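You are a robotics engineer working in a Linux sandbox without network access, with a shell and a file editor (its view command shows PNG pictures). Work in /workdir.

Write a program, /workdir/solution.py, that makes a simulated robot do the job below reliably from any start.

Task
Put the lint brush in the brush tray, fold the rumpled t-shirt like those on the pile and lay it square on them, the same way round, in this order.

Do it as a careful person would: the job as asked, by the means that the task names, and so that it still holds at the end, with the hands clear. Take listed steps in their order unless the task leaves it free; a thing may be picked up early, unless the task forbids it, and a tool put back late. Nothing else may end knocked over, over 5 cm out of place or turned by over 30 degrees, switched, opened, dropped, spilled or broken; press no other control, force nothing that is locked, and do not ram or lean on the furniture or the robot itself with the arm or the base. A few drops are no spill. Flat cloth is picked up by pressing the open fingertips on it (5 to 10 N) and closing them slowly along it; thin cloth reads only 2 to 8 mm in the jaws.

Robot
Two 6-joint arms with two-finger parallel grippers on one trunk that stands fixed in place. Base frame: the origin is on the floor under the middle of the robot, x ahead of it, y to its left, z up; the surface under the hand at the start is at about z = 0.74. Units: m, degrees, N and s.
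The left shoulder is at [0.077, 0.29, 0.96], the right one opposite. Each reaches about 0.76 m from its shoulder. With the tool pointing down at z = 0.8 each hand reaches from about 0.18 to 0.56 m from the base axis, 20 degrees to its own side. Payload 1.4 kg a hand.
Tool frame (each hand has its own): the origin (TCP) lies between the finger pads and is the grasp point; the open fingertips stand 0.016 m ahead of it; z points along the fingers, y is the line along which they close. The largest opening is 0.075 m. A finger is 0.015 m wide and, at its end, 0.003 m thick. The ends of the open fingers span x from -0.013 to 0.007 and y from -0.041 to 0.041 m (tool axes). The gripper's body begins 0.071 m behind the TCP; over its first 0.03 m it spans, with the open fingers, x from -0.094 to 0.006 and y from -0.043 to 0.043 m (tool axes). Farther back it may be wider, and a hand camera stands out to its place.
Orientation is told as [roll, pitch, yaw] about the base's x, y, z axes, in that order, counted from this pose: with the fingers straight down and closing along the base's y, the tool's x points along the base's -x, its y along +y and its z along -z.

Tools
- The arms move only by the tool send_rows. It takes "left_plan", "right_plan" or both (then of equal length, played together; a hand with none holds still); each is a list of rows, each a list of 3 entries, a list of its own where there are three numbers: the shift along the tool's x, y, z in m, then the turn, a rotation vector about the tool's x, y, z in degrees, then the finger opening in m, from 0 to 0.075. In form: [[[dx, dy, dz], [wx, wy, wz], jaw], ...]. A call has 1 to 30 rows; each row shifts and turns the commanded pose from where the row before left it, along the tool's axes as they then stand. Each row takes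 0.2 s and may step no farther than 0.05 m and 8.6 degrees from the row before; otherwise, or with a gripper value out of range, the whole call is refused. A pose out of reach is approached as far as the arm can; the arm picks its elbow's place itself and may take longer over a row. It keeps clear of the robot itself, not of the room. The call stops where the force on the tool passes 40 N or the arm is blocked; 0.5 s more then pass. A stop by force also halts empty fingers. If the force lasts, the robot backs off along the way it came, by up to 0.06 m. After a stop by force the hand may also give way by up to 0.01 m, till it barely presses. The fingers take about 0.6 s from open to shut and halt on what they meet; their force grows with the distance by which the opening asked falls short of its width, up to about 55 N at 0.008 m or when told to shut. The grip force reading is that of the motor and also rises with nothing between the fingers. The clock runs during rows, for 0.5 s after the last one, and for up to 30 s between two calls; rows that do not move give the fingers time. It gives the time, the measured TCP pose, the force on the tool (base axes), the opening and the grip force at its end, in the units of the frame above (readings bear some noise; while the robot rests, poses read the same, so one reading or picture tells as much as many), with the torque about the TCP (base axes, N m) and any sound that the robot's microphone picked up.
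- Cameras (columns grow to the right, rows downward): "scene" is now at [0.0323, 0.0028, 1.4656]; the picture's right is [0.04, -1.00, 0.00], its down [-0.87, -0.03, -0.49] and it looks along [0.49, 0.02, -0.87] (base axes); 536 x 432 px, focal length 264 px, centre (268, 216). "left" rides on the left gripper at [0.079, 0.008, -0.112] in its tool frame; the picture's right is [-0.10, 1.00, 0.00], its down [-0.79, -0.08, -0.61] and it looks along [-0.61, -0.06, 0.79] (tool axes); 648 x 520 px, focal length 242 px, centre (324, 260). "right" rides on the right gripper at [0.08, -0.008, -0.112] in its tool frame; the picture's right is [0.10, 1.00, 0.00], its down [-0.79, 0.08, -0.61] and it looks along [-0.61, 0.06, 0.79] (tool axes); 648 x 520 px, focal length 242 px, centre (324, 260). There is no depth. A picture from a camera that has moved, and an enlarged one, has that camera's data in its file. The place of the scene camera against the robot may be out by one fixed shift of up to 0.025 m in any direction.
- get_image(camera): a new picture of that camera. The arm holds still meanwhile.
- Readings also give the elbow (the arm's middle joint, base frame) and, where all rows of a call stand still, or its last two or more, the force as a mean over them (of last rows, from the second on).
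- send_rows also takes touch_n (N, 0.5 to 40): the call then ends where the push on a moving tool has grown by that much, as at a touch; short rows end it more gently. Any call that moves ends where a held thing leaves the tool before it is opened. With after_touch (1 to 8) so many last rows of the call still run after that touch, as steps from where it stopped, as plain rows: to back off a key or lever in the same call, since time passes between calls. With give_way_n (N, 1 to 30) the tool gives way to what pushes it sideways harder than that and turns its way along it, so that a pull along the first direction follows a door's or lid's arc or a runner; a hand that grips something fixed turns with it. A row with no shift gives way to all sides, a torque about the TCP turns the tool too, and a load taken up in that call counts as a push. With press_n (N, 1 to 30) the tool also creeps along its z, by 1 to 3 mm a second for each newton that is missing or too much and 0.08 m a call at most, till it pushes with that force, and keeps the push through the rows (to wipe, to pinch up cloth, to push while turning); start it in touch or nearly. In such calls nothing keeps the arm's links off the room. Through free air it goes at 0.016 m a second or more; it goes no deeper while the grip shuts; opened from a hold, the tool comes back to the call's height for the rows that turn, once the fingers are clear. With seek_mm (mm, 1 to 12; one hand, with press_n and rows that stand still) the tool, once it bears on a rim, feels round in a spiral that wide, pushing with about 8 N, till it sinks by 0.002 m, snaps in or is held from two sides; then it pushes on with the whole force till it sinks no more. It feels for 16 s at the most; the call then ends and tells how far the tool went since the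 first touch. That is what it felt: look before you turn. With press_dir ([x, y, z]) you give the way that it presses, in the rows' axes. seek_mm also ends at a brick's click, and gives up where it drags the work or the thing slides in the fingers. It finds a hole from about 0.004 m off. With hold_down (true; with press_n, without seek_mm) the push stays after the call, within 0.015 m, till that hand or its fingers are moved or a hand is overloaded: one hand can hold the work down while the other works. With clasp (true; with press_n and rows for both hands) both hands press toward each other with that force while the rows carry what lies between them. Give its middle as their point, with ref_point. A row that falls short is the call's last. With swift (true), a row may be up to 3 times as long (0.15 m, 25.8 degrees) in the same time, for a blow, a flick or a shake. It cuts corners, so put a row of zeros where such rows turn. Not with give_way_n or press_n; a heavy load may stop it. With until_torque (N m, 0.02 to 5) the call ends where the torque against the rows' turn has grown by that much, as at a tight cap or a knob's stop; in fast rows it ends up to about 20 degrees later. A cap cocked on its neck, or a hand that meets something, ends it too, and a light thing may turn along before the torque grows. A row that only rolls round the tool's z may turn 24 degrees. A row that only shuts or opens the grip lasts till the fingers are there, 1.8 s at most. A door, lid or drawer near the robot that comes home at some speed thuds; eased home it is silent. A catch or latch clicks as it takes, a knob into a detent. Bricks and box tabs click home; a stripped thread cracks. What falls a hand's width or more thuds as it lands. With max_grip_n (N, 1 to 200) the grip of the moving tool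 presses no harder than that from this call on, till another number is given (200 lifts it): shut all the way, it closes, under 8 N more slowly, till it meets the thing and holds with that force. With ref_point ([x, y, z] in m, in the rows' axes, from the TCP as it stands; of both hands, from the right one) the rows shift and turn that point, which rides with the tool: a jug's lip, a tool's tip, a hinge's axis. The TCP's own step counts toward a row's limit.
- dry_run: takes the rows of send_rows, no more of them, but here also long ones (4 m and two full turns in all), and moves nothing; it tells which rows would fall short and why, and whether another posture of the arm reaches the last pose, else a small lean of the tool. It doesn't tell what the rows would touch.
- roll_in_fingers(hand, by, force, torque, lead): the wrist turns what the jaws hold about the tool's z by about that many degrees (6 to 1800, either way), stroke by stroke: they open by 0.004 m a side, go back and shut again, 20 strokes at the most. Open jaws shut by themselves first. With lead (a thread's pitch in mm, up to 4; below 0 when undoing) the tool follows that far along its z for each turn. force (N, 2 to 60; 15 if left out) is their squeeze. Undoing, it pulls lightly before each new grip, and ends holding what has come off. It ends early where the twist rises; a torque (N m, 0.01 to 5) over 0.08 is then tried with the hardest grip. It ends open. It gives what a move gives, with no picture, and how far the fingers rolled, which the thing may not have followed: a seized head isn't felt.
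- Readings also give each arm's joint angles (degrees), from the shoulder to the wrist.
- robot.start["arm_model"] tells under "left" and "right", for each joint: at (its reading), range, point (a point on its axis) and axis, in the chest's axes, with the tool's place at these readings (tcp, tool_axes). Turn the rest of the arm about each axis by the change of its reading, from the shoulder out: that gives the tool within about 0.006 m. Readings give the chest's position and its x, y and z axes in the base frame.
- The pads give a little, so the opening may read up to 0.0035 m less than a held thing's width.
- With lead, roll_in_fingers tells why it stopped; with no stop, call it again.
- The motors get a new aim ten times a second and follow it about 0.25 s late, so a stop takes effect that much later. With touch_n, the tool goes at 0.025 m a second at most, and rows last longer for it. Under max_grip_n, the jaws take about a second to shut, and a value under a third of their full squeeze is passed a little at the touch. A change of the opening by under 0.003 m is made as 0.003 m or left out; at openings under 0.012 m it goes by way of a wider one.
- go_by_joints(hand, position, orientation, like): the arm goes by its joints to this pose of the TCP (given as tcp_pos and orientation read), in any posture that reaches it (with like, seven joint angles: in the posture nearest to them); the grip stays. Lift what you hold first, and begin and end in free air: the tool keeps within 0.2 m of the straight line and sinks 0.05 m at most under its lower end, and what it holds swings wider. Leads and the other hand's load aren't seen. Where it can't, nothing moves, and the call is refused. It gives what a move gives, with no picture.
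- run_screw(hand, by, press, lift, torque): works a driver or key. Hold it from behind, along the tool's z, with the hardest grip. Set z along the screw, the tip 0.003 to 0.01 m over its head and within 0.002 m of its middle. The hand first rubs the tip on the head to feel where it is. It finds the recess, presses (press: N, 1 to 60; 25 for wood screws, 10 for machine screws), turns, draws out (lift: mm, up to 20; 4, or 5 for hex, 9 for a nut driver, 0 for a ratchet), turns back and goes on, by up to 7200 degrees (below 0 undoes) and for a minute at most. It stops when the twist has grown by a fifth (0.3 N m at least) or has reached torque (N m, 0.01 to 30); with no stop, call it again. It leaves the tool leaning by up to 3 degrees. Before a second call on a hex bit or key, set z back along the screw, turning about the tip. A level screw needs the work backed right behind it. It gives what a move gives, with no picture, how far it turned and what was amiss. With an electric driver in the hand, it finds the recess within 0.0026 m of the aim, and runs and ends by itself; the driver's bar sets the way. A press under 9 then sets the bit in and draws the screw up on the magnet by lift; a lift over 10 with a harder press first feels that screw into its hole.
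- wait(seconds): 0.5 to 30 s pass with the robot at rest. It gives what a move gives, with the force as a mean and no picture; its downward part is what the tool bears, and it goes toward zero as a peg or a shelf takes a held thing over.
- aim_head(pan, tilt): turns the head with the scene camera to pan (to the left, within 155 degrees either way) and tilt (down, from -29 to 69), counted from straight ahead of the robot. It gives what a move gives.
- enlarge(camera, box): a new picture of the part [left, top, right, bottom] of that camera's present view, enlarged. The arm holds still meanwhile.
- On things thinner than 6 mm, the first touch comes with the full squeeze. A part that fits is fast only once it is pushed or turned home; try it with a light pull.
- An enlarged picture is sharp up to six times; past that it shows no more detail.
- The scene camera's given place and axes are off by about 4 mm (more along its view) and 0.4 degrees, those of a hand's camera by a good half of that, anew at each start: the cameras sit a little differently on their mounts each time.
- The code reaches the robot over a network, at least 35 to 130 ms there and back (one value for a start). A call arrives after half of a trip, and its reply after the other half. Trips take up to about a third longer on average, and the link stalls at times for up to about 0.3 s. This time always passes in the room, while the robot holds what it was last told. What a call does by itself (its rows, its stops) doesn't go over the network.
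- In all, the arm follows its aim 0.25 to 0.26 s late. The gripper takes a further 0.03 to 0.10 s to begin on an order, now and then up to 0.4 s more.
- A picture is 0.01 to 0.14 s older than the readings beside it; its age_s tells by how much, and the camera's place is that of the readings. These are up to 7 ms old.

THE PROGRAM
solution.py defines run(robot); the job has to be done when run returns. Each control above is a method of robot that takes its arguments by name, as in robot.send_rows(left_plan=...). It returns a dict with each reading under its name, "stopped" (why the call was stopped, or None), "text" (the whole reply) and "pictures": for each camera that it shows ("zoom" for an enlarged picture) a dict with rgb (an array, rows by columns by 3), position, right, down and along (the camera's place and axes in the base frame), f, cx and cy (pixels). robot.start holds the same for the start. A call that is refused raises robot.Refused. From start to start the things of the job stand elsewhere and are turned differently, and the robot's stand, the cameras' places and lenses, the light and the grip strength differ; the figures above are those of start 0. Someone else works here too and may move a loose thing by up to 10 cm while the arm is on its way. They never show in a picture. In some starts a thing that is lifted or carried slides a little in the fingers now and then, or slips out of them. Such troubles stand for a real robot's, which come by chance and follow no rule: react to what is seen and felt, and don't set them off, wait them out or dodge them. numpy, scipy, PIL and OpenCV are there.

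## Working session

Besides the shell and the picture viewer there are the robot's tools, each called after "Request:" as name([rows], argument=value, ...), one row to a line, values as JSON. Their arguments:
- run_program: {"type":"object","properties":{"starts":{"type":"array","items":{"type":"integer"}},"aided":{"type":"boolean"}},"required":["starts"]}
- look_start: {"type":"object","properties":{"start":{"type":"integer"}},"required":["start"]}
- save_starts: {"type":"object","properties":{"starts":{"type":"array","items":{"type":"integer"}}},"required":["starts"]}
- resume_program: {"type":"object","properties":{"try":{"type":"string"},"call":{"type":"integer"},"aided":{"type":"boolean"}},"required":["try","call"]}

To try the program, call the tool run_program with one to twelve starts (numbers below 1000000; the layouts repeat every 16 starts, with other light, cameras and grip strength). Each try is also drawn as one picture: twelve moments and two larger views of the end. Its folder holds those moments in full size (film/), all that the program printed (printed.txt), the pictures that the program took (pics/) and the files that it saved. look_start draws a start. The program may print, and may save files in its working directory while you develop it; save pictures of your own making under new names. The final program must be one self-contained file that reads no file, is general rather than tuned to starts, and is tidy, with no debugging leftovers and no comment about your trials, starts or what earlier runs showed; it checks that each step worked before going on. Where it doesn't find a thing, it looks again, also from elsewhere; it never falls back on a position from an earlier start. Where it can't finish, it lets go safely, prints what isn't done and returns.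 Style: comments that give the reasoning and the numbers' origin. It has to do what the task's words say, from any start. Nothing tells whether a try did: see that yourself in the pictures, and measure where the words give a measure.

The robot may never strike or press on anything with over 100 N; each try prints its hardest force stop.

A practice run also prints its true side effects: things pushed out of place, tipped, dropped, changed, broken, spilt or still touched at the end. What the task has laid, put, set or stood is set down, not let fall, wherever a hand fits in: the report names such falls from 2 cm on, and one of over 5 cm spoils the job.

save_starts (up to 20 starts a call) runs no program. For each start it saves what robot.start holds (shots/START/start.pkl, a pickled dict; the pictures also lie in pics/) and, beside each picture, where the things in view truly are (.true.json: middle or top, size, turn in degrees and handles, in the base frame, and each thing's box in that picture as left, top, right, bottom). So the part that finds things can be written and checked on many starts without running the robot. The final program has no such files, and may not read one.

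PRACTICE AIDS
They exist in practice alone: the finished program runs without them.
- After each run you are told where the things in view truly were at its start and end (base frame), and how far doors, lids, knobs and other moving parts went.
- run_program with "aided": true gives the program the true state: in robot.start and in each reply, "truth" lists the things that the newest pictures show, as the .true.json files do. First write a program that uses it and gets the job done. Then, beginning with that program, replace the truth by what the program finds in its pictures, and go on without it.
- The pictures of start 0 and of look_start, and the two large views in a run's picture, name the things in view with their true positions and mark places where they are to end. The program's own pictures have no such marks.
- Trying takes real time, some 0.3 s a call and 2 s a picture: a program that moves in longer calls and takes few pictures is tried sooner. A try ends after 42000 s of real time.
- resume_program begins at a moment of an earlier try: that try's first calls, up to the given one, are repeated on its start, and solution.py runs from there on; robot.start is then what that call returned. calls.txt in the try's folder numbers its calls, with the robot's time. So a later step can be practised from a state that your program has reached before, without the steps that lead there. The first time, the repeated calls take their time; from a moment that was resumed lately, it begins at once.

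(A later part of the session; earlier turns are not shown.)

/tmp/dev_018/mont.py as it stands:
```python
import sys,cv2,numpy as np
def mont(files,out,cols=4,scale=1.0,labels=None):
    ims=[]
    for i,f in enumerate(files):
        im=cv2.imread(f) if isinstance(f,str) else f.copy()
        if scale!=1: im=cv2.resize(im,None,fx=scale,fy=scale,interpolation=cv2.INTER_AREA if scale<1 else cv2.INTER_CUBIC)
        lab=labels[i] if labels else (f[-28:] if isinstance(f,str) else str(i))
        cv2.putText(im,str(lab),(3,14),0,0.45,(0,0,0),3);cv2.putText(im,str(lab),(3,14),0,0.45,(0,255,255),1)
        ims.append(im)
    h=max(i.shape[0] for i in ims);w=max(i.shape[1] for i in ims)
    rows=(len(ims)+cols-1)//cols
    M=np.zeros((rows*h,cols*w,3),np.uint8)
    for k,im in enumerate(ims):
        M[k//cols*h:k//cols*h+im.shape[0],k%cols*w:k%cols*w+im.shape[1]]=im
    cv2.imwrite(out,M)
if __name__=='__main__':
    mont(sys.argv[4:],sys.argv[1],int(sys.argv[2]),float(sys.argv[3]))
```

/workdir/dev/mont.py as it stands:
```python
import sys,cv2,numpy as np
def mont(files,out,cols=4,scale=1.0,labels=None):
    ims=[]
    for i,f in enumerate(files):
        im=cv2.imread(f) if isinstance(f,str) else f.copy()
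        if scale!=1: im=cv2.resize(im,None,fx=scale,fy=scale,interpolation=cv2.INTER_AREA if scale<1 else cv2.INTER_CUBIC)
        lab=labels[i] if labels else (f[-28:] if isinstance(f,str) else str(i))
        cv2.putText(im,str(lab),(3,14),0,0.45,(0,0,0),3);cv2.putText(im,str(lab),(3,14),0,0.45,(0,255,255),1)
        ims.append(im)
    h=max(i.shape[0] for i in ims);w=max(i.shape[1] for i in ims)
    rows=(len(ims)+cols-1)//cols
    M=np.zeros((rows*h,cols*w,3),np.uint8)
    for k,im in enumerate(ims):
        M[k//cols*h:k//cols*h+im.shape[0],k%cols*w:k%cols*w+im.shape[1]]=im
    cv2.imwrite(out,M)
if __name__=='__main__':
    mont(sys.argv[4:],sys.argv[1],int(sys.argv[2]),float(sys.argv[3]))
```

```bash
cd /workdir/dev; cat cloth.py fold.py
```

```text
from shape import *

LENGTH, BODY, WIDTH = 0.677, 0.5, 0.286
FLAP = (BODY - WIDTH) / 2


def take(body, plan, pile, grips, surface=TABLE, force=6):
    """Each hand checks its spot with its own camera, then pinches."""
    todo, spots, openings = list(grips), {}, {}
    for attempt in range(3):
        over = {}
        for h in todo:
            R = body.level(h, np.maximum(grips[h].xy - grips[h].sweep + body.offset(), [0.228, -1]), grips[h], surface)
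            xy, opening = grips[h].spot(body.offset(), R)
            over[h] = xy, R, opening
        if attempt:
            body.must({h: (at(xy, surface + 0.05), R, opening) for h, (xy, R, opening) in over.items()})
        else:
            body.hover(over, surface + 0.05)
        for h in todo:
            shift, wrong = sight(plan, body.glance(h, over[h][0], plan.z), pile, body.offset())
            body.robot.log('sight', h, grips[h].xy.round(3), shift.round(3), round(wrong, 3))
            if not attempt and wrong < 0.04 and over[h][1][2, 2] < -0.93:
                body.shifts.append(shift)
            if wrong > 0.08:
                shift = body.offset()
            if len(body.shifts) > 4:
                shift = body.offset() + np.clip(shift - body.offset(), -0.008, 0.008)
            grips[h].shift = shift
            spots[h], openings[h] = grips[h].spot(shift, over[h][1])
        if not body.pinch({h: spots[h] for h in todo}, surface, force + 2 * attempt, openings, {h: grips[h].rest(spots[h]) for h in todo}):
            body.robot.log('pinched nothing: on the pile')
            grips[min(todo, key=lambda h: spots[h][1])].xy += 0.014 * Y
            continue
        for h in todo:
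            grips[h].got = (body.touch[h][:2] - grips[h].shift - grips[h].edge) @ grips[h].inward
            body.robot.log('pinched', h, 'deep', round(grips[h].got, 4), 'of', round((grips[h].xy - grips[h].edge) @ grips[h].inward, 4), 'width', body.width(h))
        todo = [h for h in todo if not (grips[h].least if attempt < 2 else 0.001) < body.width(h) < 0.025]
        for h in todo:
            grips[h].deepen()
        if not todo:
            return {h: xy + grips[h].sweep for h, xy in spots.items()}
    raise Trouble("the fingers got no cloth")


class Line:
    """The shirt held along y between both hands, as on a clothes line."""

    def __init__(self, body, span, yaws, left=0.412):
        self.body, self.span, self.yaws, self.left = body, span, yaws, left

    def move(self, path, step=0.04, rest=0, **how):
        """path: x, z and how much shorter than the taut span the line is there."""
        ways = {h: [] for h in HANDS}
        for x, z, ease, *drift in path:
            left = self.left + sum(drift)
            pitch = np.clip(220 * (z - 0.95), 0, 75) - np.clip(200 * (0.34 - x), 0, 20)
            for h, y in (("left", left), ("right", left - self.span + ease)):
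                ways[h].append((np.array([x, y, z]), tilt(pitch, 0) @ attitude(self.yaws[h]), None))
        self.last = path[-1]
        self.body.must(ways, step=step, rest=rest, **how)

    def measured(self):
        return self.body.pose("left")[0][1] - self.body.pose("right")[0][1]

    def tighten(self, lag):
        """Draw the hands apart till the cloth holds them back by this much more than the joints' friction does."""
        free = self.span - self.measured()
        for _ in range(7):
            self.span += 0.02
            self.move([self.last], step=0.02, rest=1)
            held = self.span - self.measured() - free
            self.body.robot.log('span', round(self.span, 3), round(free, 3), round(held, 3))
            if held > lag - 0.004:
                break
        self.span += lag - held


def lay(body, line, lag=0.018, near=0.254, out=0.75, mid=0.72, top=1.32):
    line.move([(0.52, top - 0.05, 0.03), (0.52, top, 0)], rest=1)
    line.tighten(lag)
    drift = 0.426 - line.left
    body.robot.get_image(camera="scene")
    line.move([(0.5, top + 0.01, 0), (out - 0.045, top - 0.02, 0), (out, 1.235, 0), (mid, 1.13, 0.005), (near + 0.09, 0.85, lag, drift - 0.006), (near, 0.785, lag + 0.015, drift), (near, 0.752, lag + 0.02, drift)],
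              step=[0.02, 0.047, 0.047, 0.047, 0.04, 0.03, 0.02])
    body.release({"left": 0.008 * Y, "right": -0.008 * Y})
    body.park()


def spread(body, pile, from_tip=0.19, inset=0.012, hem_in=0.06, band_yaw=125, **how):
    plan = body.look()
    plan = Plan(plan.pic, TABLE + 0.025, plan.area)
    mask = shirt_mask(plan, pile.mask)
    edge = outline(plan, mask)
    tip = edge[np.argmax(edge @ [0.6, 1])]
    shoulder = ends_of_line(plan, mask, tip - from_tip * Y, X)[1] - inset * X
    for attempt in range(3):
        spot = shoulder + body.offset() - 0.015 * attempt * X
        R = attitude(band_yaw)
        body.hover({"right": (spot, R, 0.055)}, TABLE + 0.06)
        body.glance("right", spot)
        body.pinch({"right": spot}, force=4)
        if 0.001 < body.width("right") < 0.025:
            break
    else:
        raise Trouble("the fingers got no cloth")
    body.must({"right": [(at(shoulder + [0.02, 0.0], 0.83), None, None), (np.array([0.6, -0.13, 0.87]), attitude(band_yaw * 0.8), None)]})
    plan = body.look()
    mask = shirt_mask(plan, pile.mask)
    edge = outline(plan, mask)
    corner = edge[np.argmax(edge @ [-1, 1])]
    hem = ends_of_line(plan, mask, corner - hem_in * Y, X)[0]
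    take(body, plan, pile, {"left": Grip(hem, X, 50, 0.008, 0.05, dip=3)})
    line = Line(body, 0.55, {"left": -20, "right": -75 if band_yaw < 60 else 10})
    body.must({"left": (np.array([0.38, 0.3, 0.95]), attitude(15), None), "right": (np.array([0.56, -0.14, 0.97]), attitude(line.yaws["right"]), None)})
    lay(body, line, **how)


def turn_over(body, pile, plan, right_yaw=15, line_yaws=(-20, 50), from_collar=0.09, from_corner=0.088, **how):
    mask = shirt_mask(plan, pile.mask)
    side = FarSide(plan, mask)
    if side.sharp > 0.009 and 0.13 < side.inward < 0.225:
        shoulder = side.top[np.argmin(np.abs(np.linalg.norm(side.top - side.collar, axis=1) - from_collar))]
    else:
        shoulder = side.shoulder(0.174 - from_collar)
    hem = ends_of_line(plan, mask, side.corner - from_corner * side.across, side.axis)[1]
    turned = bearing(side.across)
    body.robot.log('turn', 'area', round(mask.sum() * Plan.CELL ** 2, 4), side.collar, *np.round([side.sharp, side.inward, side.length, turned], 3), hem, shoulder)
    take(body, plan, pile, {"left": Grip(hem, -side.axis, min(turned, 0) - 14, 0.02, 0.054, dip=4, sweep=0.008, least=0.0027), "right": Grip(shoulder, side.axis, turned + right_yaw, 0.009, 0.046)})
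    line = Line(body, min(np.linalg.norm(hem - shoulder) - 0.053, 0.6), dict(zip(HANDS, line_yaws)), 0.406)
    line.move([(0.53, 0.93, 0.01)])
    lay(body, line, **how)


def strip_of(plan, mask):
    edge = outline(plan, mask)
    low, high = np.percentile(edge[:, 1], [1, 99])
    ys = np.linspace(low + 0.05, high - 0.04, 25)
    (near, a), (far, b) = side_line(plan, mask, ys, 0), side_line(plan, mask, ys, 1)
    axis = unit(a + b)
    return edge, (near, a), (far, b), axis, np.array([axis[1], -axis[0]])


class Lay:
    """Measures of the shirt as it was laid down: hem at the left, near side folded in."""

    def __init__(self, plan, pile):
        self.plan, mask = plan, shirt_mask(plan, pile.mask)
        self.side = side = FarSide(plan, mask)
        low, high = np.percentile(side.edge[:, 1], [1, 99])
        self.point, self.axis = side_line(plan, mask, np.linspace(low + 0.06, high - 0.05, 25), 0)
        self.across = np.array([self.axis[1], -self.axis[0]])
        collar = find_collar(side.edge, -self.axis)
        self.collar = collar and (collar[0] + collar[1]) / 2
        inner = ~grown(~mask, 0.012)
        self.face_up = find_print(plan, mask, TABLE) is not None
        light = np.log(plan.light)
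        creases = cv2.GaussianBlur(light, (0, 0), 1.5) - cv2.GaussianBlur(light, (0, 0), 5)
        back = ~grown(~mask, 0.025) & ((plan.xy - self.point) @ self.across > 0.15) & (plan.xy[..., 1] > 0.1)
        self.measures = dict(area=mask.sum() * Plan.CELL ** 2, skew=bearing(side.axis) - bearing(self.axis), wide=(side.corner - self.point) @ self.across,
                             collar=(self.collar - self.point) @ self.across if collar else 0, sleeve=(side.tip - side.point) @ side.across, rough=creases[back].std(), turned=bearing(self.axis) - 90, white=np.sum(inner & ~plan.blue))

    def neat(self):
        limits = dict(area=(0.235, 0.3), skew=(-5, 5), wide=(0.335, 0.405), collar=(0.105, 0.145), sleeve=(0.06, 0.14), rough=(0, 0.017))
        return all(low <= self.measures[name] <= high for name, (low, high) in limits.items())
from cloth import *


def fold_far(body, pile, lay, hem_width=0.275, grip_out=0.178, short=0.03, end_lean=28, rise=0.7):
    edge = lay.side.edge
    neck = (lay.collar - lay.point) @ lay.across
    # The fold runs from the shoulder, as far from the collar's middle as the near fold is, to the hem.
    point = lay.collar + (np.clip(neck + 0.135, 0.264, 0.274) - neck) * lay.across
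    axis = unit(lay.point + ((lay.side.corner - lay.point) @ lay.axis) * lay.axis + hem_width * lay.across - point)
    across = np.array([axis[1], -axis[0]])
    corner = edge[np.argmax(edge @ (across + axis))]
    top = walk(edge, int(np.argmax(edge @ (across - 0.5 * axis))), int(np.argmax(edge @ -axis)))
    top = top[np.linalg.norm(top - top[0], axis=1) > 0.025]
    sleeve = top[np.argmin(np.abs((top - point) @ across - grip_out))]
    body.robot.log('far', point.round(3), round(bearing(axis), 1), 'neck', round(neck, 3), 'corner', corner, sleeve)
    turned = min(bearing(lay.side.across), 3)
    grips = {"left": Grip(corner - 0.008 * across, heading(turned - 108), turned - 18, 0.008, 0.045),
             "right": Grip(sleeve, heading(turned + 120), turned + 30, 0.008, 0.044)}
    spots = take(body, lay.plan, pile, grips)
    beyond = {h: (g.xy - point) @ across - {"left": 0.0, "right": 0.027}[h] for h, g in grips.items()}

    def place(h, part, z, more=0.0):
        """part: 1 at the grip, 0 over the fold, -1 at the mirrored grip."""
        lean = np.interp(part, [-1, 1], [end_lean, 20])
        yaw = grips[h].yaw * np.clip(part, -0.4, 1)
        return at(spots[h] + ((part - 1) * beyond[h] - more) * across, TABLE + z), tilt(lean, 0) @ attitude(yaw), None

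    body.must({h: [place(h, 0.55, 0.02 + 0.6 * rise * b), place(h, 0, 0.015 + rise * b), place(h, -0.5, 0.02 + 0.5 * rise * b), place(h, -1, 0.04, -short)] for h, b in beyond.items()}, step=0.025)
    now = body.look()
    fold, direction = side_line(now, shirt_mask(now, pile.mask), np.linspace(0.0, 0.26, 20), 1)
    wide = {h: (fold + direction * ((g.xy - fold) @ axis) - point) @ across for h, g in grips.items()}
    body.robot.log('held', {h: round(w, 4) for h, w in wide.items()})
    more = {h: np.clip(2 * (w - {"left": 0.0, "right": 0.012}[h]), 0.0, 0.05) - short for h, w in wide.items()}
    body.must({h: [place(h, -1, 0.03, more[h] - 0.004), place(h, -1, 0.012, more[h])] for h in HANDS}, step=0.015)
    body.release({h: -0.015 * across for h in HANDS})
    body.park()


class Pair:
    """Both hands on the two corners at the right end of the cloth."""

    def __init__(self, body, plan, pile, strip, deep, thick):
        edge, near, far, axis, across = strip
        turned = bearing(across)
        grips = {}
        for h, side, angle in zip(HANDS, (near, far), (35, 148)):
            inward = heading(turned + angle)
            rim = edge[np.abs((edge - side[0]) @ across) < 0.04]
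            corner = plan.lift(rim[rim @ inward < (rim @ inward).min() + 0.003].mean(0), TABLE + (thick if h == "right" else 0.005))
            corner = corner + 0.005 * axis
            corner = corner + max(pile.edge[:, 1].max() + 0.036 - corner[1], 0) * Y
            grips[h] = Grip(corner, inward, turned + angle - 90, deep, 2 * deep + 0.016, dip=4, lean=20 * (h == "left" and corner[1] < -0.17), sweep=0.008, least=0.0018)
        take(body, plan, pile, {"left": grips["left"]})
        body.must({"left": (None, attitude(-55, 48, -105), None)})
        take(body, plan, pile, {"right": grips["right"]})
        self.body, self.lead = body, {h: np.zeros(3) for h in HANDS}
        left, right = (body.touch[h][:2] for h in HANDS)
        self.middle = (left + right) / 2
        self.drawn = self.middle - (grips["left"].shift + grips["right"].shift) / 2
        self.span, self.skew = (right - left) @ across + 0.008, (left - right) @ axis
        body.robot.log('pair', [g.edge for g in grips.values()], left, right, self.span, self.skew)

    def move(self, stops, step, exact=False):
        """stops: middle, height, bearing from the left hand to the right one, how far the end is turned up and over, and the two attitudes."""
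        ways = {h: [] for h in HANDS}
        for xy, z, turn, over, *attitudes in stops:
            half = (at(self.span * heading(turn), 0) + self.skew * at(heading(over)[0] * heading(turn - 90), heading(over)[1])) / 2
            for h, side, angles in zip(HANDS, (-1, 1), attitudes):
                ways[h].append((at(xy, z) + side * half + self.lead[h], attitude(*angles), None))
        body = self.body
        body.must(ways, step=step)
        if exact:
            # The taut cloth may hold the hands short of the span; that part of their lag is left alone.
            goals = {h: ways[h][-1][0] - self.lead[h] for h in HANDS}
            line = goals["right"] - goals["left"]
            short = unit(line) * max((line - body.pose("right")[0] + body.pose("left")[0]) @ unit(line), 0) / 2
            body.settle({"left": goals["left"] + short, "right": goals["right"] - short}, tries=2)
            self.lead = {h: 0.7 * (body.aim[h][0] - goals[h]) for h in HANDS}


def hem_end(plan):
    """Where the hem's far half lies, which the arms don't hide while they hold the shoulders."""
    points = plan.xy[opened(plan.blue, 0.004) & (plan.xy[..., 1] > -0.05)]
    x = points[np.argmax(points @ [1, 1]), 0]
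    return points[np.abs(points[:, 0] - x + 0.04) < 0.01, 1].max()


def fold_collar(body, pile, end=0.2, size=0.372, height=0.1):
    plan = body.look()
    mask = shirt_mask(plan, pile.mask)
    edge, near, far = strip_of(plan, mask)[:3]
    axis, turned = near[1], bearing(near[1]) - 90
    hem = ends_of_line(plan, mask, (near[0] + far[0]) / 2, axis)[1]
    pair = Pair(body, plan, pile, (edge, near, far, axis, heading(turned)), 0.015, 0.012)
    length, tips = (hem - pair.drawn) @ axis - 0.01, pair.drawn @ axis - (edge @ axis).min() + 0.01
    body.robot.log('strip', round(turned, 1), 'length', length, 'tips', tips)
    beyond_hem = 2 * (size - tips) - length + 0.025

    def go(stops, step, exact=False):
        pair.move([(pair.middle + (y - pair.middle[1]) * axis, TABLE + z, turned, *rest) for y, z, *rest in stops], step, exact)

    turn = max(end - beyond_hem - length + 0.07, -0.4)
    go([(pair.middle[1] - 0.03, 0.11, 30, (-55, 50, -95), (58, 5, 20)), (turn, 0.2, 50, (-55, 64, -80), (58, 10, 0))], 0.03, True)
    end = np.clip(hem[1] + hem_end(body.look()) - hem_end(plan) + body.offset()[1] + beyond_hem, end - 0.05, end + 0.05)
    body.robot.log('top', round(turn, 3), 'end', round(end, 3), beyond_hem)
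    go([(turn + 0.1, 0.175, 90, (-45, 55, -75), (58, 5, 0)), (turn + 0.21, height + 0.025, 135, (-15, 40, -65), (55, 5, 20))], 0.03)
    go([(-0.07, height, 150, (35, 28, -60), (45, 8, 30))], 0.03, True)
    body.look()
    go([(0.0, height, 160, (52, 22, -50), (5, 12, 35)), (end - 0.07, height, 160, (62, 18, -45), (-50, 25, 45))], 0.03)
    body.look()
    go([(end - 0.003, 0.04, 180, (66, 16, -45), (-55, 30, 50))], 0.02, True)
    body.play(body.tracks({h: [(body.aim[h][0] - 0.024 * UP, None, None)] for h in HANDS}, 0.013))
    body.release({"left": 0.024 * heading(turned + 150), "right": 0.028 * heading(turned + 35)})
    body.park()


def find_tail(plan, pile, shape, front, turn):
    """Where the middle of the towed packet's far end lies. shape: its outline from that point, as it lay at the start."""
    edge = outline(plan, blobs(opened(plan.blue, 0.004), 0.01)[0])
    row, col = np.round(plan.cell(edge)).astype(int).T
    table = ~plan.blue & (plan.light > 0.6)
    edge = edge[grown(table, 0.008)[row, col] & (np.linalg.norm(edge - front - 0.12 * heading(turn), axis=1) > 0.22) & (edge[:, 0] > 0.42) & ~pile.covers(plan.lift(edge, PILE_TOP), 0.012)]
    if len(edge) < 40:
        return None
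    tree = cKDTree(shape)

    def misfit(pose):
        rel = edge[::3] - pose[:2]
        gap = tree.query(np.c_[rel @ heading(pose[2]), rel @ heading(pose[2] + 90)])[0]
        towed = pose[:2] - front
        return np.r_[0.006 * np.arctan(gap / 0.006), 0.5 * (np.linalg.norm(towed) - length), 0.001 * wrap(bearing(towed) - 90 - pose[2])]

    length = -shape[:, 1].min() - 0.035
    fits = [least_squares(misfit, [*(front + length * heading(turn + 90 + lag)), turn + lag], x_scale=[1, 1, 300]) for lag in range(-10, 25, 5)]
    return min(fits, key=lambda fit: fit.cost).x[:2]


def stack(body, pile):
    plan = body.look()
    plan = Plan(plan.pic, TABLE + 0.012, plan.area)
    mask = shirt_mask(plan, pile.mask)
    edge, near, far, axis, across = strip = strip_of(plan, mask)
    centre = (near[0] + far[0]) / 2
    neck = ends_of_line(plan, mask, centre, axis)[1]
    shape = (edge - neck) @ np.c_[across, axis]
    pair = Pair(body, plan, pile, strip, 0.02, 0.025)
    up, aside = (edge - pair.drawn) @ axis, (pair.drawn - centre) @ across
    body.robot.log('packet', round(bearing(across), 1), 'wide', (far[0] - near[0]) @ across, np.ptp(edge @ across), 'up', up.min(), up.max(), 'aside', aside, 'neck', neck)
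    end = pile.middle + body.offset() - (up.min() + up.max()) / 2 * X
    end[0] = max(end[0] - 0.004, 0.212)
    last = wrap(pile.yaw, 180) - 90

    def go(stops, step, exact=False):
        pair.move([(end + [x, y] + aside * heading(turn), z, turn, 0, *attitudes) for x, y, z, turn, *attitudes in stops], step, exact)

    def lag(turn, guess):
        front = (body.pose("left")[0] + body.pose("right")[0])[:2] / 2 - aside * heading(turn) - body.offset()
        now = body.look((0.3, 0.8, -0.62, 0.1))
        tail = find_tail(Plan(now.pic, TABLE + 0.018, now.area), pile, shape, front, turn)
        body.robot.log('tail', front + body.offset(), tail is not None and (tail + body.offset(), bearing(tail - front) - 90 - turn))
        return guess if tail is None else np.clip(bearing(tail - front) - 90 - turn, -10, 16)

    def lead(behind):
        return -0.29 * np.sin(np.radians(4 + behind))

    go([(pair.middle[0] - end[0], pair.middle[1] - end[1] - 0.05, 0.83, 0, (-55, 48, -100), (55, 5, 0)), (0.2, 0.13, 0.85, 0, (-55, 50, -85), (52, 12, 0)),
        (0.212, 0.045, 0.855, -10, (-62, 56, -75), (45, 12, 0)), (0.19, -0.015, 0.86, -28, (-72, 60, -78), (28, 8, -20)), (0.135, -0.05, 0.865, -48, (-85, 60, -82), (8, 5, -30))], 0.03)
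    behind = lag(-48, 4)
    go([(0.082, lead(behind) - 0.018, 0.875, -68, (-102, 56, -90), (-12, 0, 0))], 0.025)
    behind = lag(-68, behind)
    go([(0.04, lead(behind), 0.88, -86, (-120, 46, -102), (-28, 0, 0))], 0.02)
    body.look((0.3, 0.8, -0.62, 0.1))
    go([(0.028, 0, 0.875, last, (-130, 40, -115), (-32, 0, 0)), (0, 0, 0.82, last, (-136, 36, -135), (-32, 0, 0))], 0.015, True)
    body.play(body.tracks({h: [(body.aim[h][0] - 0.022 * UP, None, None)] for h in HANDS}, 0.013))
    body.release({"left": 0.02 * heading(100), "right": 0.02 * heading(-125)})
    body.go({"left": (np.array([0.3, -0.08, 0.95]), attitude(-80), None), "right": (np.array([0.25, -0.54, 0.96]), attitude(-30), None)})
    body.park()
```

```bash
cd /workdir/dev; cat dbg.py fin.py lg.sh; python3 fin.py 3 .0014 '058*'
```

```text
import sys,time,pickle,json,numpy as np
class Spy:
    """logs every call to log.txt"""
    def __init__(s,robot):
        s._r=robot;s.Refused=robot.Refused;s.start=dict(robot.start);s.n=0;s.t0=time.time();s.truth=robot.start.get('truth')
        s.f=open('log.txt','w',buffering=1)
        if 'arm_model' not in s.start: s.start['arm_model']=pickle.load(open('/workdir/shots/0/start.pkl','rb'))['arm_model']
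        s.body=None
    def log(s,*a): print(*a,file=s.f)
    def shirt(s):
        for t in s.truth or []:
            if t['name']=='cleanroom t-shirt': return t
    def __getattr__(s,name):
        fn=getattr(s._r,name)
        def call(**kw):
            r=fn(**kw);s.n+=1
            if r.get('truth'): s.truth=r['truth']
            o={k:(len(v) if 'plan' in k else v) for k,v in kw.items()}
            s.log(f'#{s.n} {name} {o} t={r.get("clock")} real={time.time()-s.t0:.0f}',*(['STOP',r['stopped']] if r.get('stopped') else []),*[f'!!{k}: {v}' for k,v in r.items() if 'reach' in k or 'sound' in k or 'short' in k])
            if name=='send_rows':
                for h in('left','right'):
                    if h+'_plan' in kw: s.log('     ',h[0],r[h+'_tcp_pos'],r[h+'_orientation'],'F',r[h+'_wrist_force'],'w',r[h+'_width'],'g',r[h+'_gripper_force'])
            if name in('enlarge','get_image') and kw['camera']=='scene' and r.get('truth') and s.shirt():
                t=s.shirt();s.log('      shirt',t.get('own_corners'),'neck',t.get('neck'),'open',t.get('lies_open'),'top',t.get('top_z'),{k:v for k,v in t.items() if k not in('own_corners','neck','lies_open','top_z','corners','box','name','centre')})
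            if name=='enlarge' and r.get('truth'): s.log('      things',[(t['name'][:10],t.get('centre') or t.get('top'),t.get('yaw'),t.get('tilt'),t.get('size')) for t in r['truth'] if t['name']!='cleanroom t-shirt'])
            return r
        return call
def which(robot):
    import os
    return int(os.getcwd().split('start')[-1].split('_')[0])
def state(body,tag):
    pickle.dump(dict(aim=body.aim,jaw=body.jaw,view=body.view,shifts=body.shifts,pile=getattr(body,"pile",None),n=body.robot.n),open(f'state_{tag}.pkl','wb'));body.robot.log('== state',tag,'after call',body.robot.n)
def restore(body,path):
    d=pickle.load(open(path,'rb'));body.aim=d['aim'];body.jaw=d['jaw'];body.view=d["view"];body.shifts=d.get("shifts",[np.array([0,.003])]*3);body.pile=d["pile"]
"""fin.py cols res run_start... : top view of the last zoom with the true outline of the top pile shirt (yellow) and +-2.5 cm (thin)"""
import sys,glob,re,pickle
from top import *
from mont import mont
from shape import *
cols,res=int(sys.argv[1]),float(sys.argv[2]);ims=[];lab=[]
for pat in sys.argv[3:]:
  pat,_,k=pat.partition(':')
  for d in sorted(glob.glob('/workdir/runs/'+pat),key=lambda d:(d.split('_start')[0],int(d.split('start')[-1]))):
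    z=sorted(glob.glob(d+'/pics/*zoom.png'),key=lambda f:int(f.split('/')[-1].split('_')[0]));p=loadpic(z[int(k or -1)]);p['position']=p['position']+np.array([.004,.001,-.013])
    st=sorted(glob.glob(d+'/state_*.pkl'));pile=pickle.load(open(st[0],'rb'))['pile'] if st else None
    area=(.13,.62,-.6,-.19);Plan.CELL=res;pl=Plan(p,.792,area);im=np.clip(255*(pl.rgb[...,::-1]/255.)**.75,0,255).astype(np.uint8).copy()
    if pile is not None:
        a,b=heading(pile.yaw),heading(pile.yaw+90)
        for m,c in((0,(0,255,255)),(.025,(0,0,255)),(-.025,(0,0,255))):
            q=np.array([pl.cell(pile.middle+s*(pile.length/2+m)*a+t*(pile.width/2+m)*b)[::-1] for s,t in((1,1),(1,-1),(-1,-1),(-1,1))])
            cv2.polylines(im,[np.round(q).astype(np.int32)],True,c,1)
    ims.append(im);lab.append(d.split('/')[-1])
mont(ims,'/workdir/view/a.png',cols,1,lab)
#!/bin/bash
grep -v "^#\|^      [lr] \|^      things\|^sight" /workdir/runs/$1/log.txt | sed -n "/${2:-.}/,\$p" | sed 's/ open.*top/ top/; s/^ *shirt//; s/, /,/g; s/{}//; s/array//g; s/np.float64//g' | sed -E 's/(\.[0-9]{3})[0-9]+/\1/g' | uniq | cut -c1-200
```

View /workdir/view/a.png

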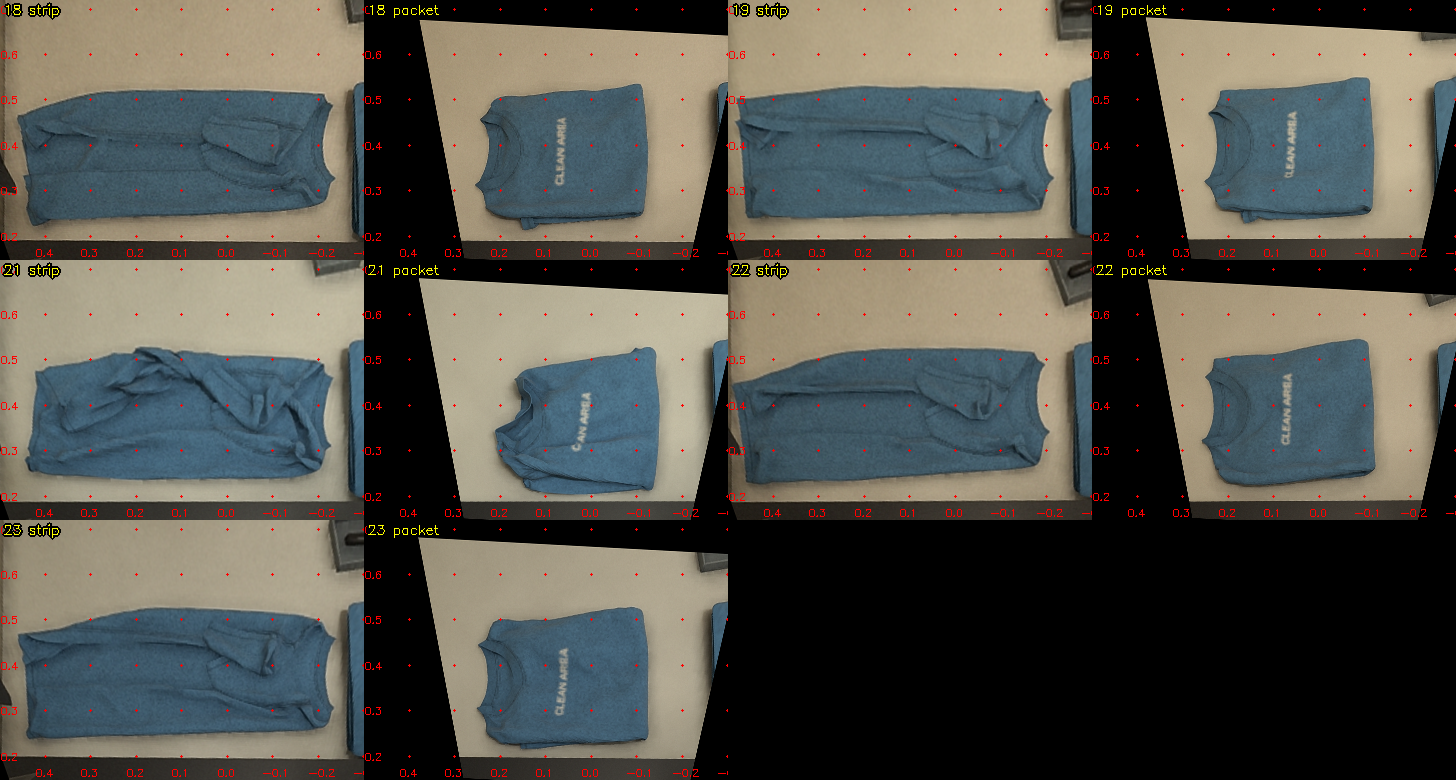

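```bash
cd /workdir; cat dev/st.py; X1=.72 python3 dev/st.py view/a.png 4 .0022 058 strip,packet
```

```text
"""st.py out cols res run tags [starts]: top view of the first zoom picture after each named state"""
import sys,glob,re,os
from top import *
from mont import mont
out,cols,res,run,tags=sys.argv[1:6];starts=sys.argv[6:];ims=[];lab=[]
for d in sorted(glob.glob(f'runs/{run}_start*'),key=lambda d:int(d.split('start')[-1])):
    s=d.split('start')[-1]
    if starts and s not in starts: continue
    txt=open(d+'/log.txt').read();z=sorted(glob.glob(d+'/pics/*zoom.png'))
    for tag in tags.split(','):
        m=re.search(r'== state '+tag+r'\b',txt)
        k=len(re.findall(r'#\d+ enlarge',txt[:m.start()])) if m else 999
        if k>=len(z):
            continue
        p=loadpic(z[k]);p['position']=p['position']+[.004,.001,-.013]
        yr=(-.6,-.1) if tag=='done' else (float(os.environ.get('Y0',-.3)),.5)
        ims.append(top(p,z=.79 if tag=='done' else .745,res=float(res),xr=(.15,float(os.environ.get('X1',.76))),yr=yr));lab.append(f'{s} {tag}')
mont(ims,out,int(cols),1,lab)
```

View /workdir/view/a.png

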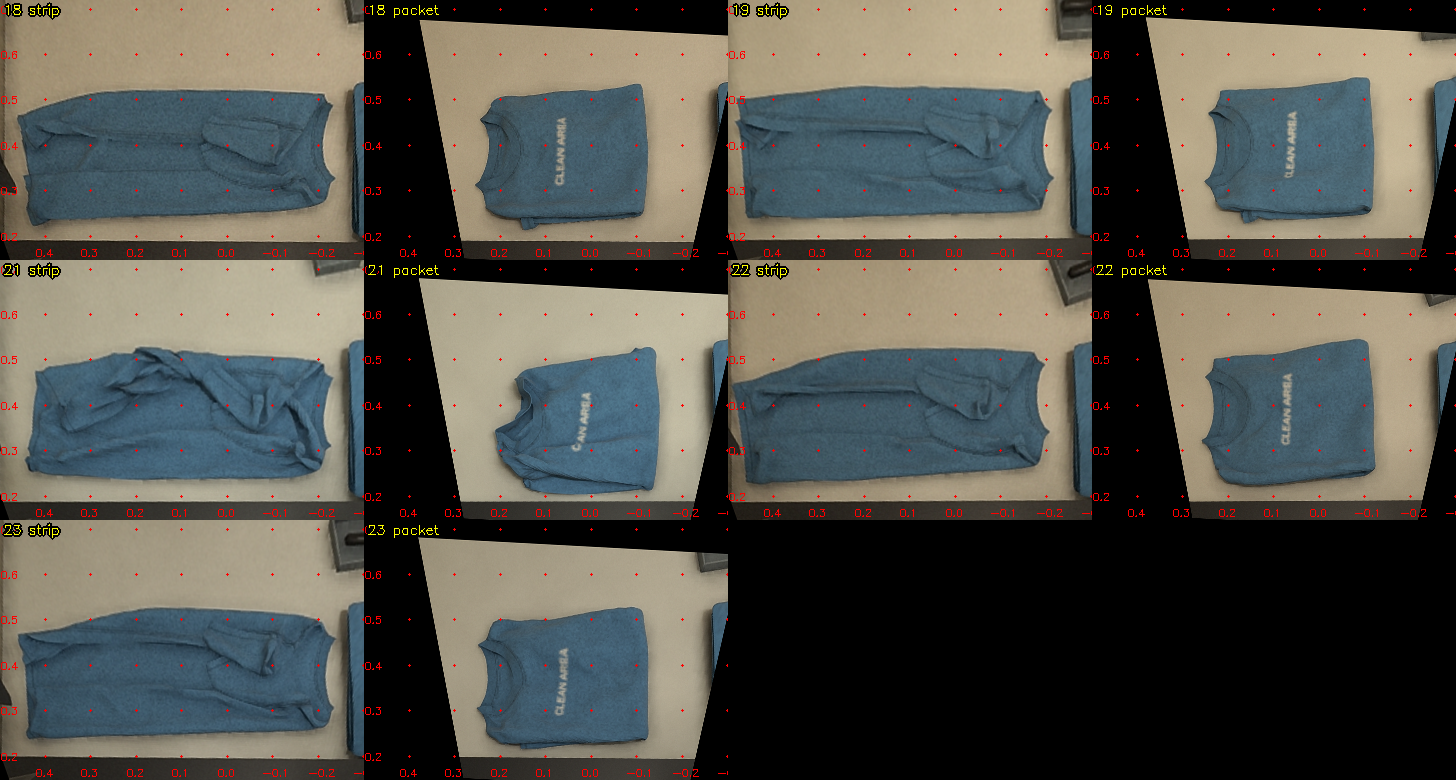

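```bash
cd /workdir/dev; cat tow.py; python3 tow.py .0026 '058_start18' '058_start22' '058_start23'; for s in 18 22 23; do ./lg.sh 058_start$s 'state packet'; done
```

```text
"""tow.py res pattern... : top views of the tow's pictures with the true neck marked"""
import sys,glob,re,os
from top import *
from mont import mont
ims=[];lab=[];ks=[int(k) for k in os.environ.get('K','0,1,2').split(',')]
for pat in sys.argv[2:]:
  for d in sorted(glob.glob('/workdir/runs/'+pat)):
    t=open(d+'/log.txt').read();m=re.search('^packet ',t,re.M)
    if not m: continue
    k0=len(re.findall(r'#\d+ enlarge',t[:m.start()]));z=sorted(glob.glob(d+'/pics/*zoom.png'));N=[eval(n) for n in re.findall(r'neck (\[.*?\])',t[m.start():])]
    for k in ks:
        p=loadpic(z[k0+k]);p['position']=p['position']+[.004,.001,-.013]
        ims.append(top(p,z=.755,res=float(sys.argv[1]),xr=(.3,.78),yr=(-.6,.05),marks=N[k:k+1]));lab.append(d.split('/')[-1])
mont(ims,'/workdir/view/a.png',int(os.environ.get('C',len(ks))),1,lab)
== state packet after call 174
 [[0.319,0.174,0.746],[0.411,0.17,0.752],[0.392,0.019,0.745],[0.411,0.13,0.773]] neck [0.381,0.232,0.742] top 0.785 
collar off centre -0.027
 [[0.319,0.174,0.746],[0.411,0.17,0.752],[0.392,0.019,0.745],[0.411,0.13,0.773]] neck [0.381,0.232,0.742] top 0.785 
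pinched left deep 0.034 of 0.02 width 0.007
pinched right deep 0.026 of 0.02 width 0.002
pair [([ 0.249,-0.100]),([ 0.518 ,-0.093])] [ 0.267 -0.086] [ 0.481 -0.081] 0.221 0.010
packet 4.0 wide 0.279 0.298 up -0.038 0.336 aside 0.008 neck [0.359 0.226]
 [[0.474,-0.234,0.772],[0.545,-0.3,0.784],[0.417,-0.391,0.785],[0.505,-0.341,0.81]] neck [0.55,-0.282,0.758] top 0.888 
tail [ 0.348 -0.449] (([ 0.531,-0.261]),3.919)
 [[0.476,-0.287,0.789],[0.52,-0.375,0.789],[0.37,-0.424,0.787],[0.469,-0.402,0.809]] neck [0.548,-0.344,0.777] top 0.893 
tail [ 0.296 -0.457] (([ 0.537,-0.318]),8.035)
 [[0.458,-0.341,0.789],[0.479,-0.436,0.789],[0.322,-0.446,0.788],[0.424,-0.45,0.809]] neck [0.518,-0.414,0.781] top 0.897 
== state done after call 211
 [[0.46,-0.343,0.789],[0.458,-0.441,0.789],[0.305,-0.408,0.783],[0.401,-0.438,0.81]] neck [0.5,-0.427,0.781] top 0.827 
== state packet after call 174
 [[0.294,0.115,0.746],[0.406,0.155,0.752],[0.399,0.008,0.746],[0.379,0.13,0.745]] neck [0.393,0.23,0.742] top 0.786 
collar off centre -0.036
 [[0.294,0.115,0.746],[0.406,0.155,0.752],[0.399,0.008,0.746],[0.379,0.13,0.745]] neck [0.393,0.23,0.742] top 0.786 
pinched left deep 0.025 of 0.02 width 0.007
pinched right deep 0.024 of 0.02 width 0.0
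pinched right deep 0.032 of 0.027 width 0.0
pinched right deep 0.039 of 0.034 width 0.001
pair [([ 0.256,-0.106]),([ 0.527,-0.086])] [ 0.268 -0.102] [ 0.486 -0.078] 0.227 5.826e-05
packet 6.3 wide 0.284 0.296 up -0.042 0.335 aside -0.004 neck [0.355 0.234]
 [[0.369,-0.22,0.748],[0.486,-0.236,0.778],[0.4,-0.354,0.786],[0.454,-0.238,0.773]] neck [0.534,-0.213,0.763] top 0.874 
tail [ 0.349  -0.442] (([ 0.509,-0.186]),15.996)
 [[0.363,-0.293,0.785],[0.468,-0.351,0.79],[0.35,-0.445,0.79],[0.437,-0.344,0.784]] neck [0.524,-0.34,0.783] top 0.904 
tail [ 0.297 -0.510] (([ 0.510,-0.306]),21.663)
 [[0.365,-0.303,0.785],[0.455,-0.384,0.79],[0.319,-0.448,0.786],[0.427,-0.37,0.784]] neck [0.511,-0.386,0.782] top 0.888 
== state done after call 232
 [[0.371,-0.295,0.784],[0.452,-0.385,0.791],[0.317,-0.401,0.802],[0.425,-0.367,0.784]] neck [0.505,-0.396,0.781] top 0.832 
== state packet after call 174
 [[0.304,0.147,0.746],[0.396,0.157,0.754],[0.404,0.017,0.745],[0.39,0.121,0.75]] neck [0.363,0.228,0.742] top 0.794 
collar off centre -0.026
 [[0.304,0.147,0.746],[0.396,0.157,0.754],[0.404,0.017,0.745],[0.39,0.121,0.75]] neck [0.363,0.228,0.742] top 0.794 
pinched left deep 0.026 of 0.02 width 0.006
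pinched right deep 0.023 of 0.02 width 0.001
pinched right deep 0.030 of 0.027 width 0.0
pinched right deep 0.04 of 0.034 width 0.002
pair [([ 0.242,-0.113]),([ 0.510,-0.092])] [ 0.251 -0.108  ] [ 0.453 -0.081] 0.212 -0.009
packet 5.0 wide 0.277 0.290 up -0.041 0.334 aside -0.005 neck [0.349 0.226]
 [[0.394,-0.195,0.746],[0.501,-0.24,0.792],[0.421,-0.353,0.785],[0.463,-0.244,0.783]] neck [0.534,-0.221,0.782] top 0.88 
tail [ 0.349 -0.448] (([ 0.516,-0.201]),14.025)
 [[0.396,-0.265,0.786],[0.48,-0.356,0.8],[0.371,-0.442,0.787],[0.444,-0.348,0.791]] neck [0.513,-0.346,0.787] top 0.913 
tail [ 0.295 -0.506] (([ 0.502,-0.321 ]),19.714)
 [[0.402,-0.286,0.785],[0.467,-0.393,0.8],[0.341,-0.454,0.786],[0.433,-0.378,0.792]] neck [0.502,-0.392,0.788] top 0.895 
== state done after call 232
 [[0.408,-0.283,0.787],[0.461,-0.395,0.8],[0.331,-0.414,0.791],[0.43,-0.377,0.79]] neck [0.496,-0.398,0.788] top 0.837 Traceback (most recent call last):
  File "/workdir/dev/tow.py", line 10, in <module>
    k0=len(re.findall(r'#\d+ enlarge',t[:m.start()]));z=sorted(glob.glob(d+'/pics/*zoom.png'));N=[eval(n) for n in re.findall(r'neck (\[.*?\])',t[m.start():])]
                                                                                                  ~~~~^^^
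  File "<string>", line 1
    [0.35915088 0.22623426]
     ^^^^^^^^^^^^^^^^^^^^^
SyntaxError: invalid syntax. Perhaps you forgot a comma?
```

View /workdir/view/a.png

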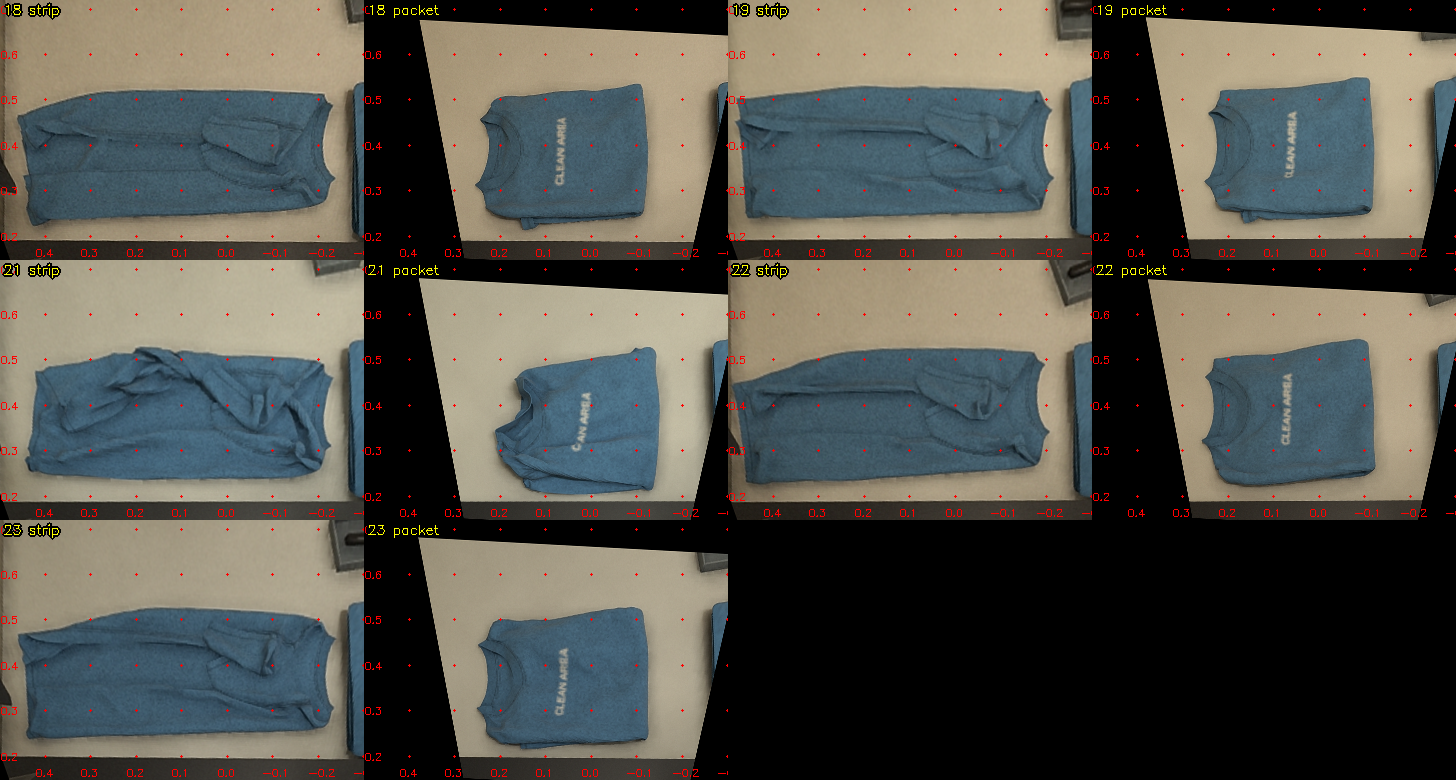

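```bash
cd /workdir/dev; sed -i "s/re.findall(r'neck (\\\\\[.\*?\\\\\])',t\[m.start():\])/re.findall(r'neck (\\\\[[^]]*,[^]]*\\\\])',t[m.start():])/" tow.py; sed -i 's/xr=(.3,.78),yr=(-.6,.05)/xr=(.2,.72),yr=(-.62,-.05)/' tow.py; C=6 python3 tow.py .0024 '058_start18' 058_start19 '058_start22' '058_start23'; sed -n '/state packet/,/^packet/p' ../runs/058_start22/log.txt | grep -v things | cut -c1-190 | tail -n +22
```

```text
      l [0.2665, -0.1055, 0.7653] [4.5, -1.7, -48.8] F [0.5, -2.2, 9.0] w 0.0274 g 1.0
#185 send_rows {'left_plan': 3} t=318.5 real=2684
      l [0.2665, -0.1041, 0.7657] [5.6, -1.3, -49.1] F [0.7, 1.6, 8.5] w 0.0141 g 4.5
#186 send_rows {'left_plan': 3} t=320.1 real=2714
      l [0.2668, -0.1036, 0.7656] [5.8, -1.3, -49.1] F [1.8, -1.8, 11.2] w 0.0072 g 36.9
#187 send_rows {'left_plan': 2} t=321.0 real=2730
      l [0.2609, -0.0951, 0.791] [5.4, 1.7, -49.0] F [-1.4, 4.8, -2.8] w 0.0072 g 36.2
pinched left deep 0.0253 of 0.02 width 0.0072
#188 send_rows {'left_plan': 7} t=322.9 real=2764
      l [0.2639, -0.0881, 0.7922] [-38.9, -27.0, -43.7] F [3.4, -5.2, -2.9] w 0.0068 g 34.8
#189 send_rows {'right_plan': 25} t=328.5 real=2854
      r [0.5173, -0.0935, 0.8162] [3.8, -12.0, 63.4] F [-13.2, -6.2, -0.3] w 0.0559 g 0.1
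#190 get_image {'camera': 'right'} t=None real=2856
sight right [ 0.51  -0.078] [-0.031 -0.015] 0.022
#191 send_rows {'right_plan': 2} t=329.6 real=2871
      r [0.5051, -0.1001, 0.769] [4.3, -11.4, 63.2] F [11.1, 4.9, -1.7] w 0.0559 g 0.4
#192 send_rows {'right_plan': 1} t=330.3 real=2881
      r [0.5027, -0.1028, 0.7725] [4.8, -10.8, 63.0] F [-3.1, -0.4, -2.2] w 0.0559 g 0.0
#193 send_rows {'right_plan': 1} t=331.1 real=2892
      r [0.5092, -0.1034, 0.7837] [4.3, -11.3, 63.0] F [-11.1, -3.6, -0.9] w 0.0559 g 0.1
#194 send_rows {'right_plan': 2} t=332.0 real=2908
      r [0.516, -0.101, 0.7757] [3.2, -12.6, 63.2] F [-2.5, -0.2, 3.3] w 0.0559 g 0.0
#195 send_rows {'right_plan': 7, 'press_n': 6, 'press_dir': [0.20740522838853198, -0.06975647374412468, 0.9757648823399447], 'max_grip_n': 35} t=334.1 real=2940
      r [0.507, -0.0928, 0.764] [1.4, -14.4, 63.8] F [8.4, 0.9, 5.3] w 0.0422 g 0.2
#196 send_rows {'right_plan': 3} t=335.4 real=2965
      r [0.5028, -0.0913, 0.7635] [2.0, -14.2, 63.5] F [5.9, 1.1, 6.2] w 0.0281 g 0.0
#197 send_rows {'right_plan': 3} t=336.6 real=2992
      r [0.499, -0.0895, 0.7636] [2.7, -14.0, 63.3] F [3.1, 0.3, 6.3] w 0.0141 g 0.3
#198 send_rows {'right_plan': 3} t=338.4 real=3026
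      r [0.4984, -0.0899, 0.7631] [3.1, -14.0, 63.1] F [-5.6, -2.1, 6.1] w 0.0 g 23.5
#199 send_rows {'right_plan': 2} t=339.4 real=3041
      r [0.484, -0.0959, 0.8] [5.6, -10.9, 62.7] F [-2.9, -0.6, -2.3] w 0.0 g 23.7
pinched right deep 0.0246 of 0.02 width 0.0
#200 send_rows {'right_plan': 1} t=340.7 real=3058
      r [0.5174, -0.0872, 0.8249] [4.9, -12.7, 63.1] F [-5.8, -1.3, 0.7] w 0.068 g 0.0
#201 get_image {'camera': 'right'} t=None real=3059
sight right [ 0.503 -0.075] [-0.029 -0.021] 0.042
#202 send_rows {'right_plan': 2} t=341.7 real=3070
      r [0.5052, -0.1063, 0.7693] [6.3, -11.2, 62.5] F [13.2, 5.6, -1.1] w 0.068 g 0.1
#203 send_rows {'right_plan': 1} t=342.6 real=3081
      r [0.5051, -0.1065, 0.775] [6.5, -10.9, 62.5] F [-3.3, -0.4, -1.3] w 0.068 g 0.2
#204 send_rows {'right_plan': 1} t=343.4 real=3093
      r [0.5138, -0.103, 0.7894] [5.6, -12.0, 62.7] F [-4.6, -0.6, -0.3] w 0.068 g 0.1
#205 send_rows {'right_plan': 2} t=344.4 real=3106
      r [0.516, -0.103, 0.77] [5.3, -12.3, 62.8] F [-0.3, 0.4, 1.3] w 0.068 g 0.1
#206 send_rows {'right_plan': 7, 'press_n': 8, 'press_dir': [0.20677272882130016, -0.10452846326765294, 0.9727892058317136], 'max_grip_n': 35} t=346.8 real=3146
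      r [0.5033, -0.0935, 0.7623] [4.0, -14.1, 62.8] F [2.7, -1.9, 7.7] w 0.0498 g 0.0
#207 send_rows {'right_plan': 3} t=348.3 real=3171
      r [0.4974, -0.0903, 0.7624] [4.7, -13.9, 62.9] F [4.7, 1.1, 7.8] w 0.0319 g 0.1
#208 send_rows {'right_plan': 3} t=349.9 real=3199
      r [0.4914, -0.0877, 0.763] [5.5, -13.7, 62.6] F [-1.6, -1.2, 10.3] w 0.0122 g 2.3
#209 send_rows {'right_plan': 3} t=351.6 real=3227
      r [0.492, -0.087, 0.763] [5.6, -13.9, 62.6] F [-2.4, -1.8, 9.4] w 0.0 g 22.0
#210 send_rows {'right_plan': 2} t=352.6 real=3239
      r [0.4765, -0.0943, 0.791] [7.9, -10.7, 62.2] F [1.7, -0.3, -3.3] w 0.0 g 21.8
pinched right deep 0.0323 of 0.027 width 0.0
#211 send_rows {'right_plan': 1} t=353.9 real=3253
      r [0.5154, -0.0889, 0.8207] [7.7, -13.8, 62.0] F [-8.4, -2.6, -1.1] w 0.0749 g 0.1
#212 get_image {'camera': 'right'} t=None real=3254
sight right [ 0.497 -0.072] [-0.029 -0.023] 0.051
#213 send_rows {'right_plan': 2} t=354.9 real=3265
      r [0.5046, -0.1103, 0.7676] [9.0, -12.1, 61.6] F [11.1, 4.0, -2.1] w 0.0749 g 0.1
#214 send_rows {'right_plan': 1} t=355.6 real=3274
      r [0.5101, -0.1077, 0.7824] [8.6, -12.6, 61.7] F [-4.4, -1.3, -2.0] w 0.0749 g 0.1
#215 send_rows {'right_plan': 2} t=356.6 real=3285
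      r [0.5188, -0.1034, 0.7779] [7.1, -14.3, 62.1] F [1.8, 0.9, 1.8] w 0.0749 g 0.0
#216 send_rows {'right_plan': 7, 'press_n': 10, 'press_dir': [0.2395675283417824, -0.1391731009600649, 0.9608528749675306], 'max_grip_n': 35} t=358.6 real=3307
      r [0.4997, -0.0911, 0.7619] [6.3, -16.2, 62.1] F [10.3, 0.6, 5.0] w 0.057 g 0.0
#217 send_rows {'right_plan': 3} t=360.0 real=3322
      r [0.493, -0.0881, 0.7619] [7.2, -15.8, 62.1] F [0.6, -1.4, 7.4] w 0.0346 g 0.3
#218 send_rows {'right_plan': 3} t=361.5 real=3338
      r [0.4868, -0.085, 0.7627] [8.1, -15.8, 61.7] F [4.0, 0.3, 8.5] w 0.0141 g 1.9
#219 send_rows {'right_plan': 3} t=363.6 real=3364
      r [0.4863, -0.0838, 0.7627] [8.1, -15.9, 61.9] F [3.0, 0.7, 8.2] w 0.0019 g 32.1
#220 send_rows {'right_plan': 2} t=364.5 real=3375
      r [0.4713, -0.091, 0.7956] [10.1, -13.0, 61.4] F [2.2, 0.3, -2.5] w 0.0015 g 32.4
pinched right deep 0.0394 of 0.034 width 0.0015
pair [array([ 0.25636255, -0.10689562]), array([ 0.52773496, -0.08637844])] [ 0.26825859 -0.10281432] [ 0.48635533 -0.07891005] 0.2274028177033051 5.826582586215359e-05
packet 6.3 wide 0.28470476960377544 0.2966542547794615 up -0.042105841025040086 0.33515887379442333 aside -0.004737244157392026 neck [0.35557807 0.23410135]
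```

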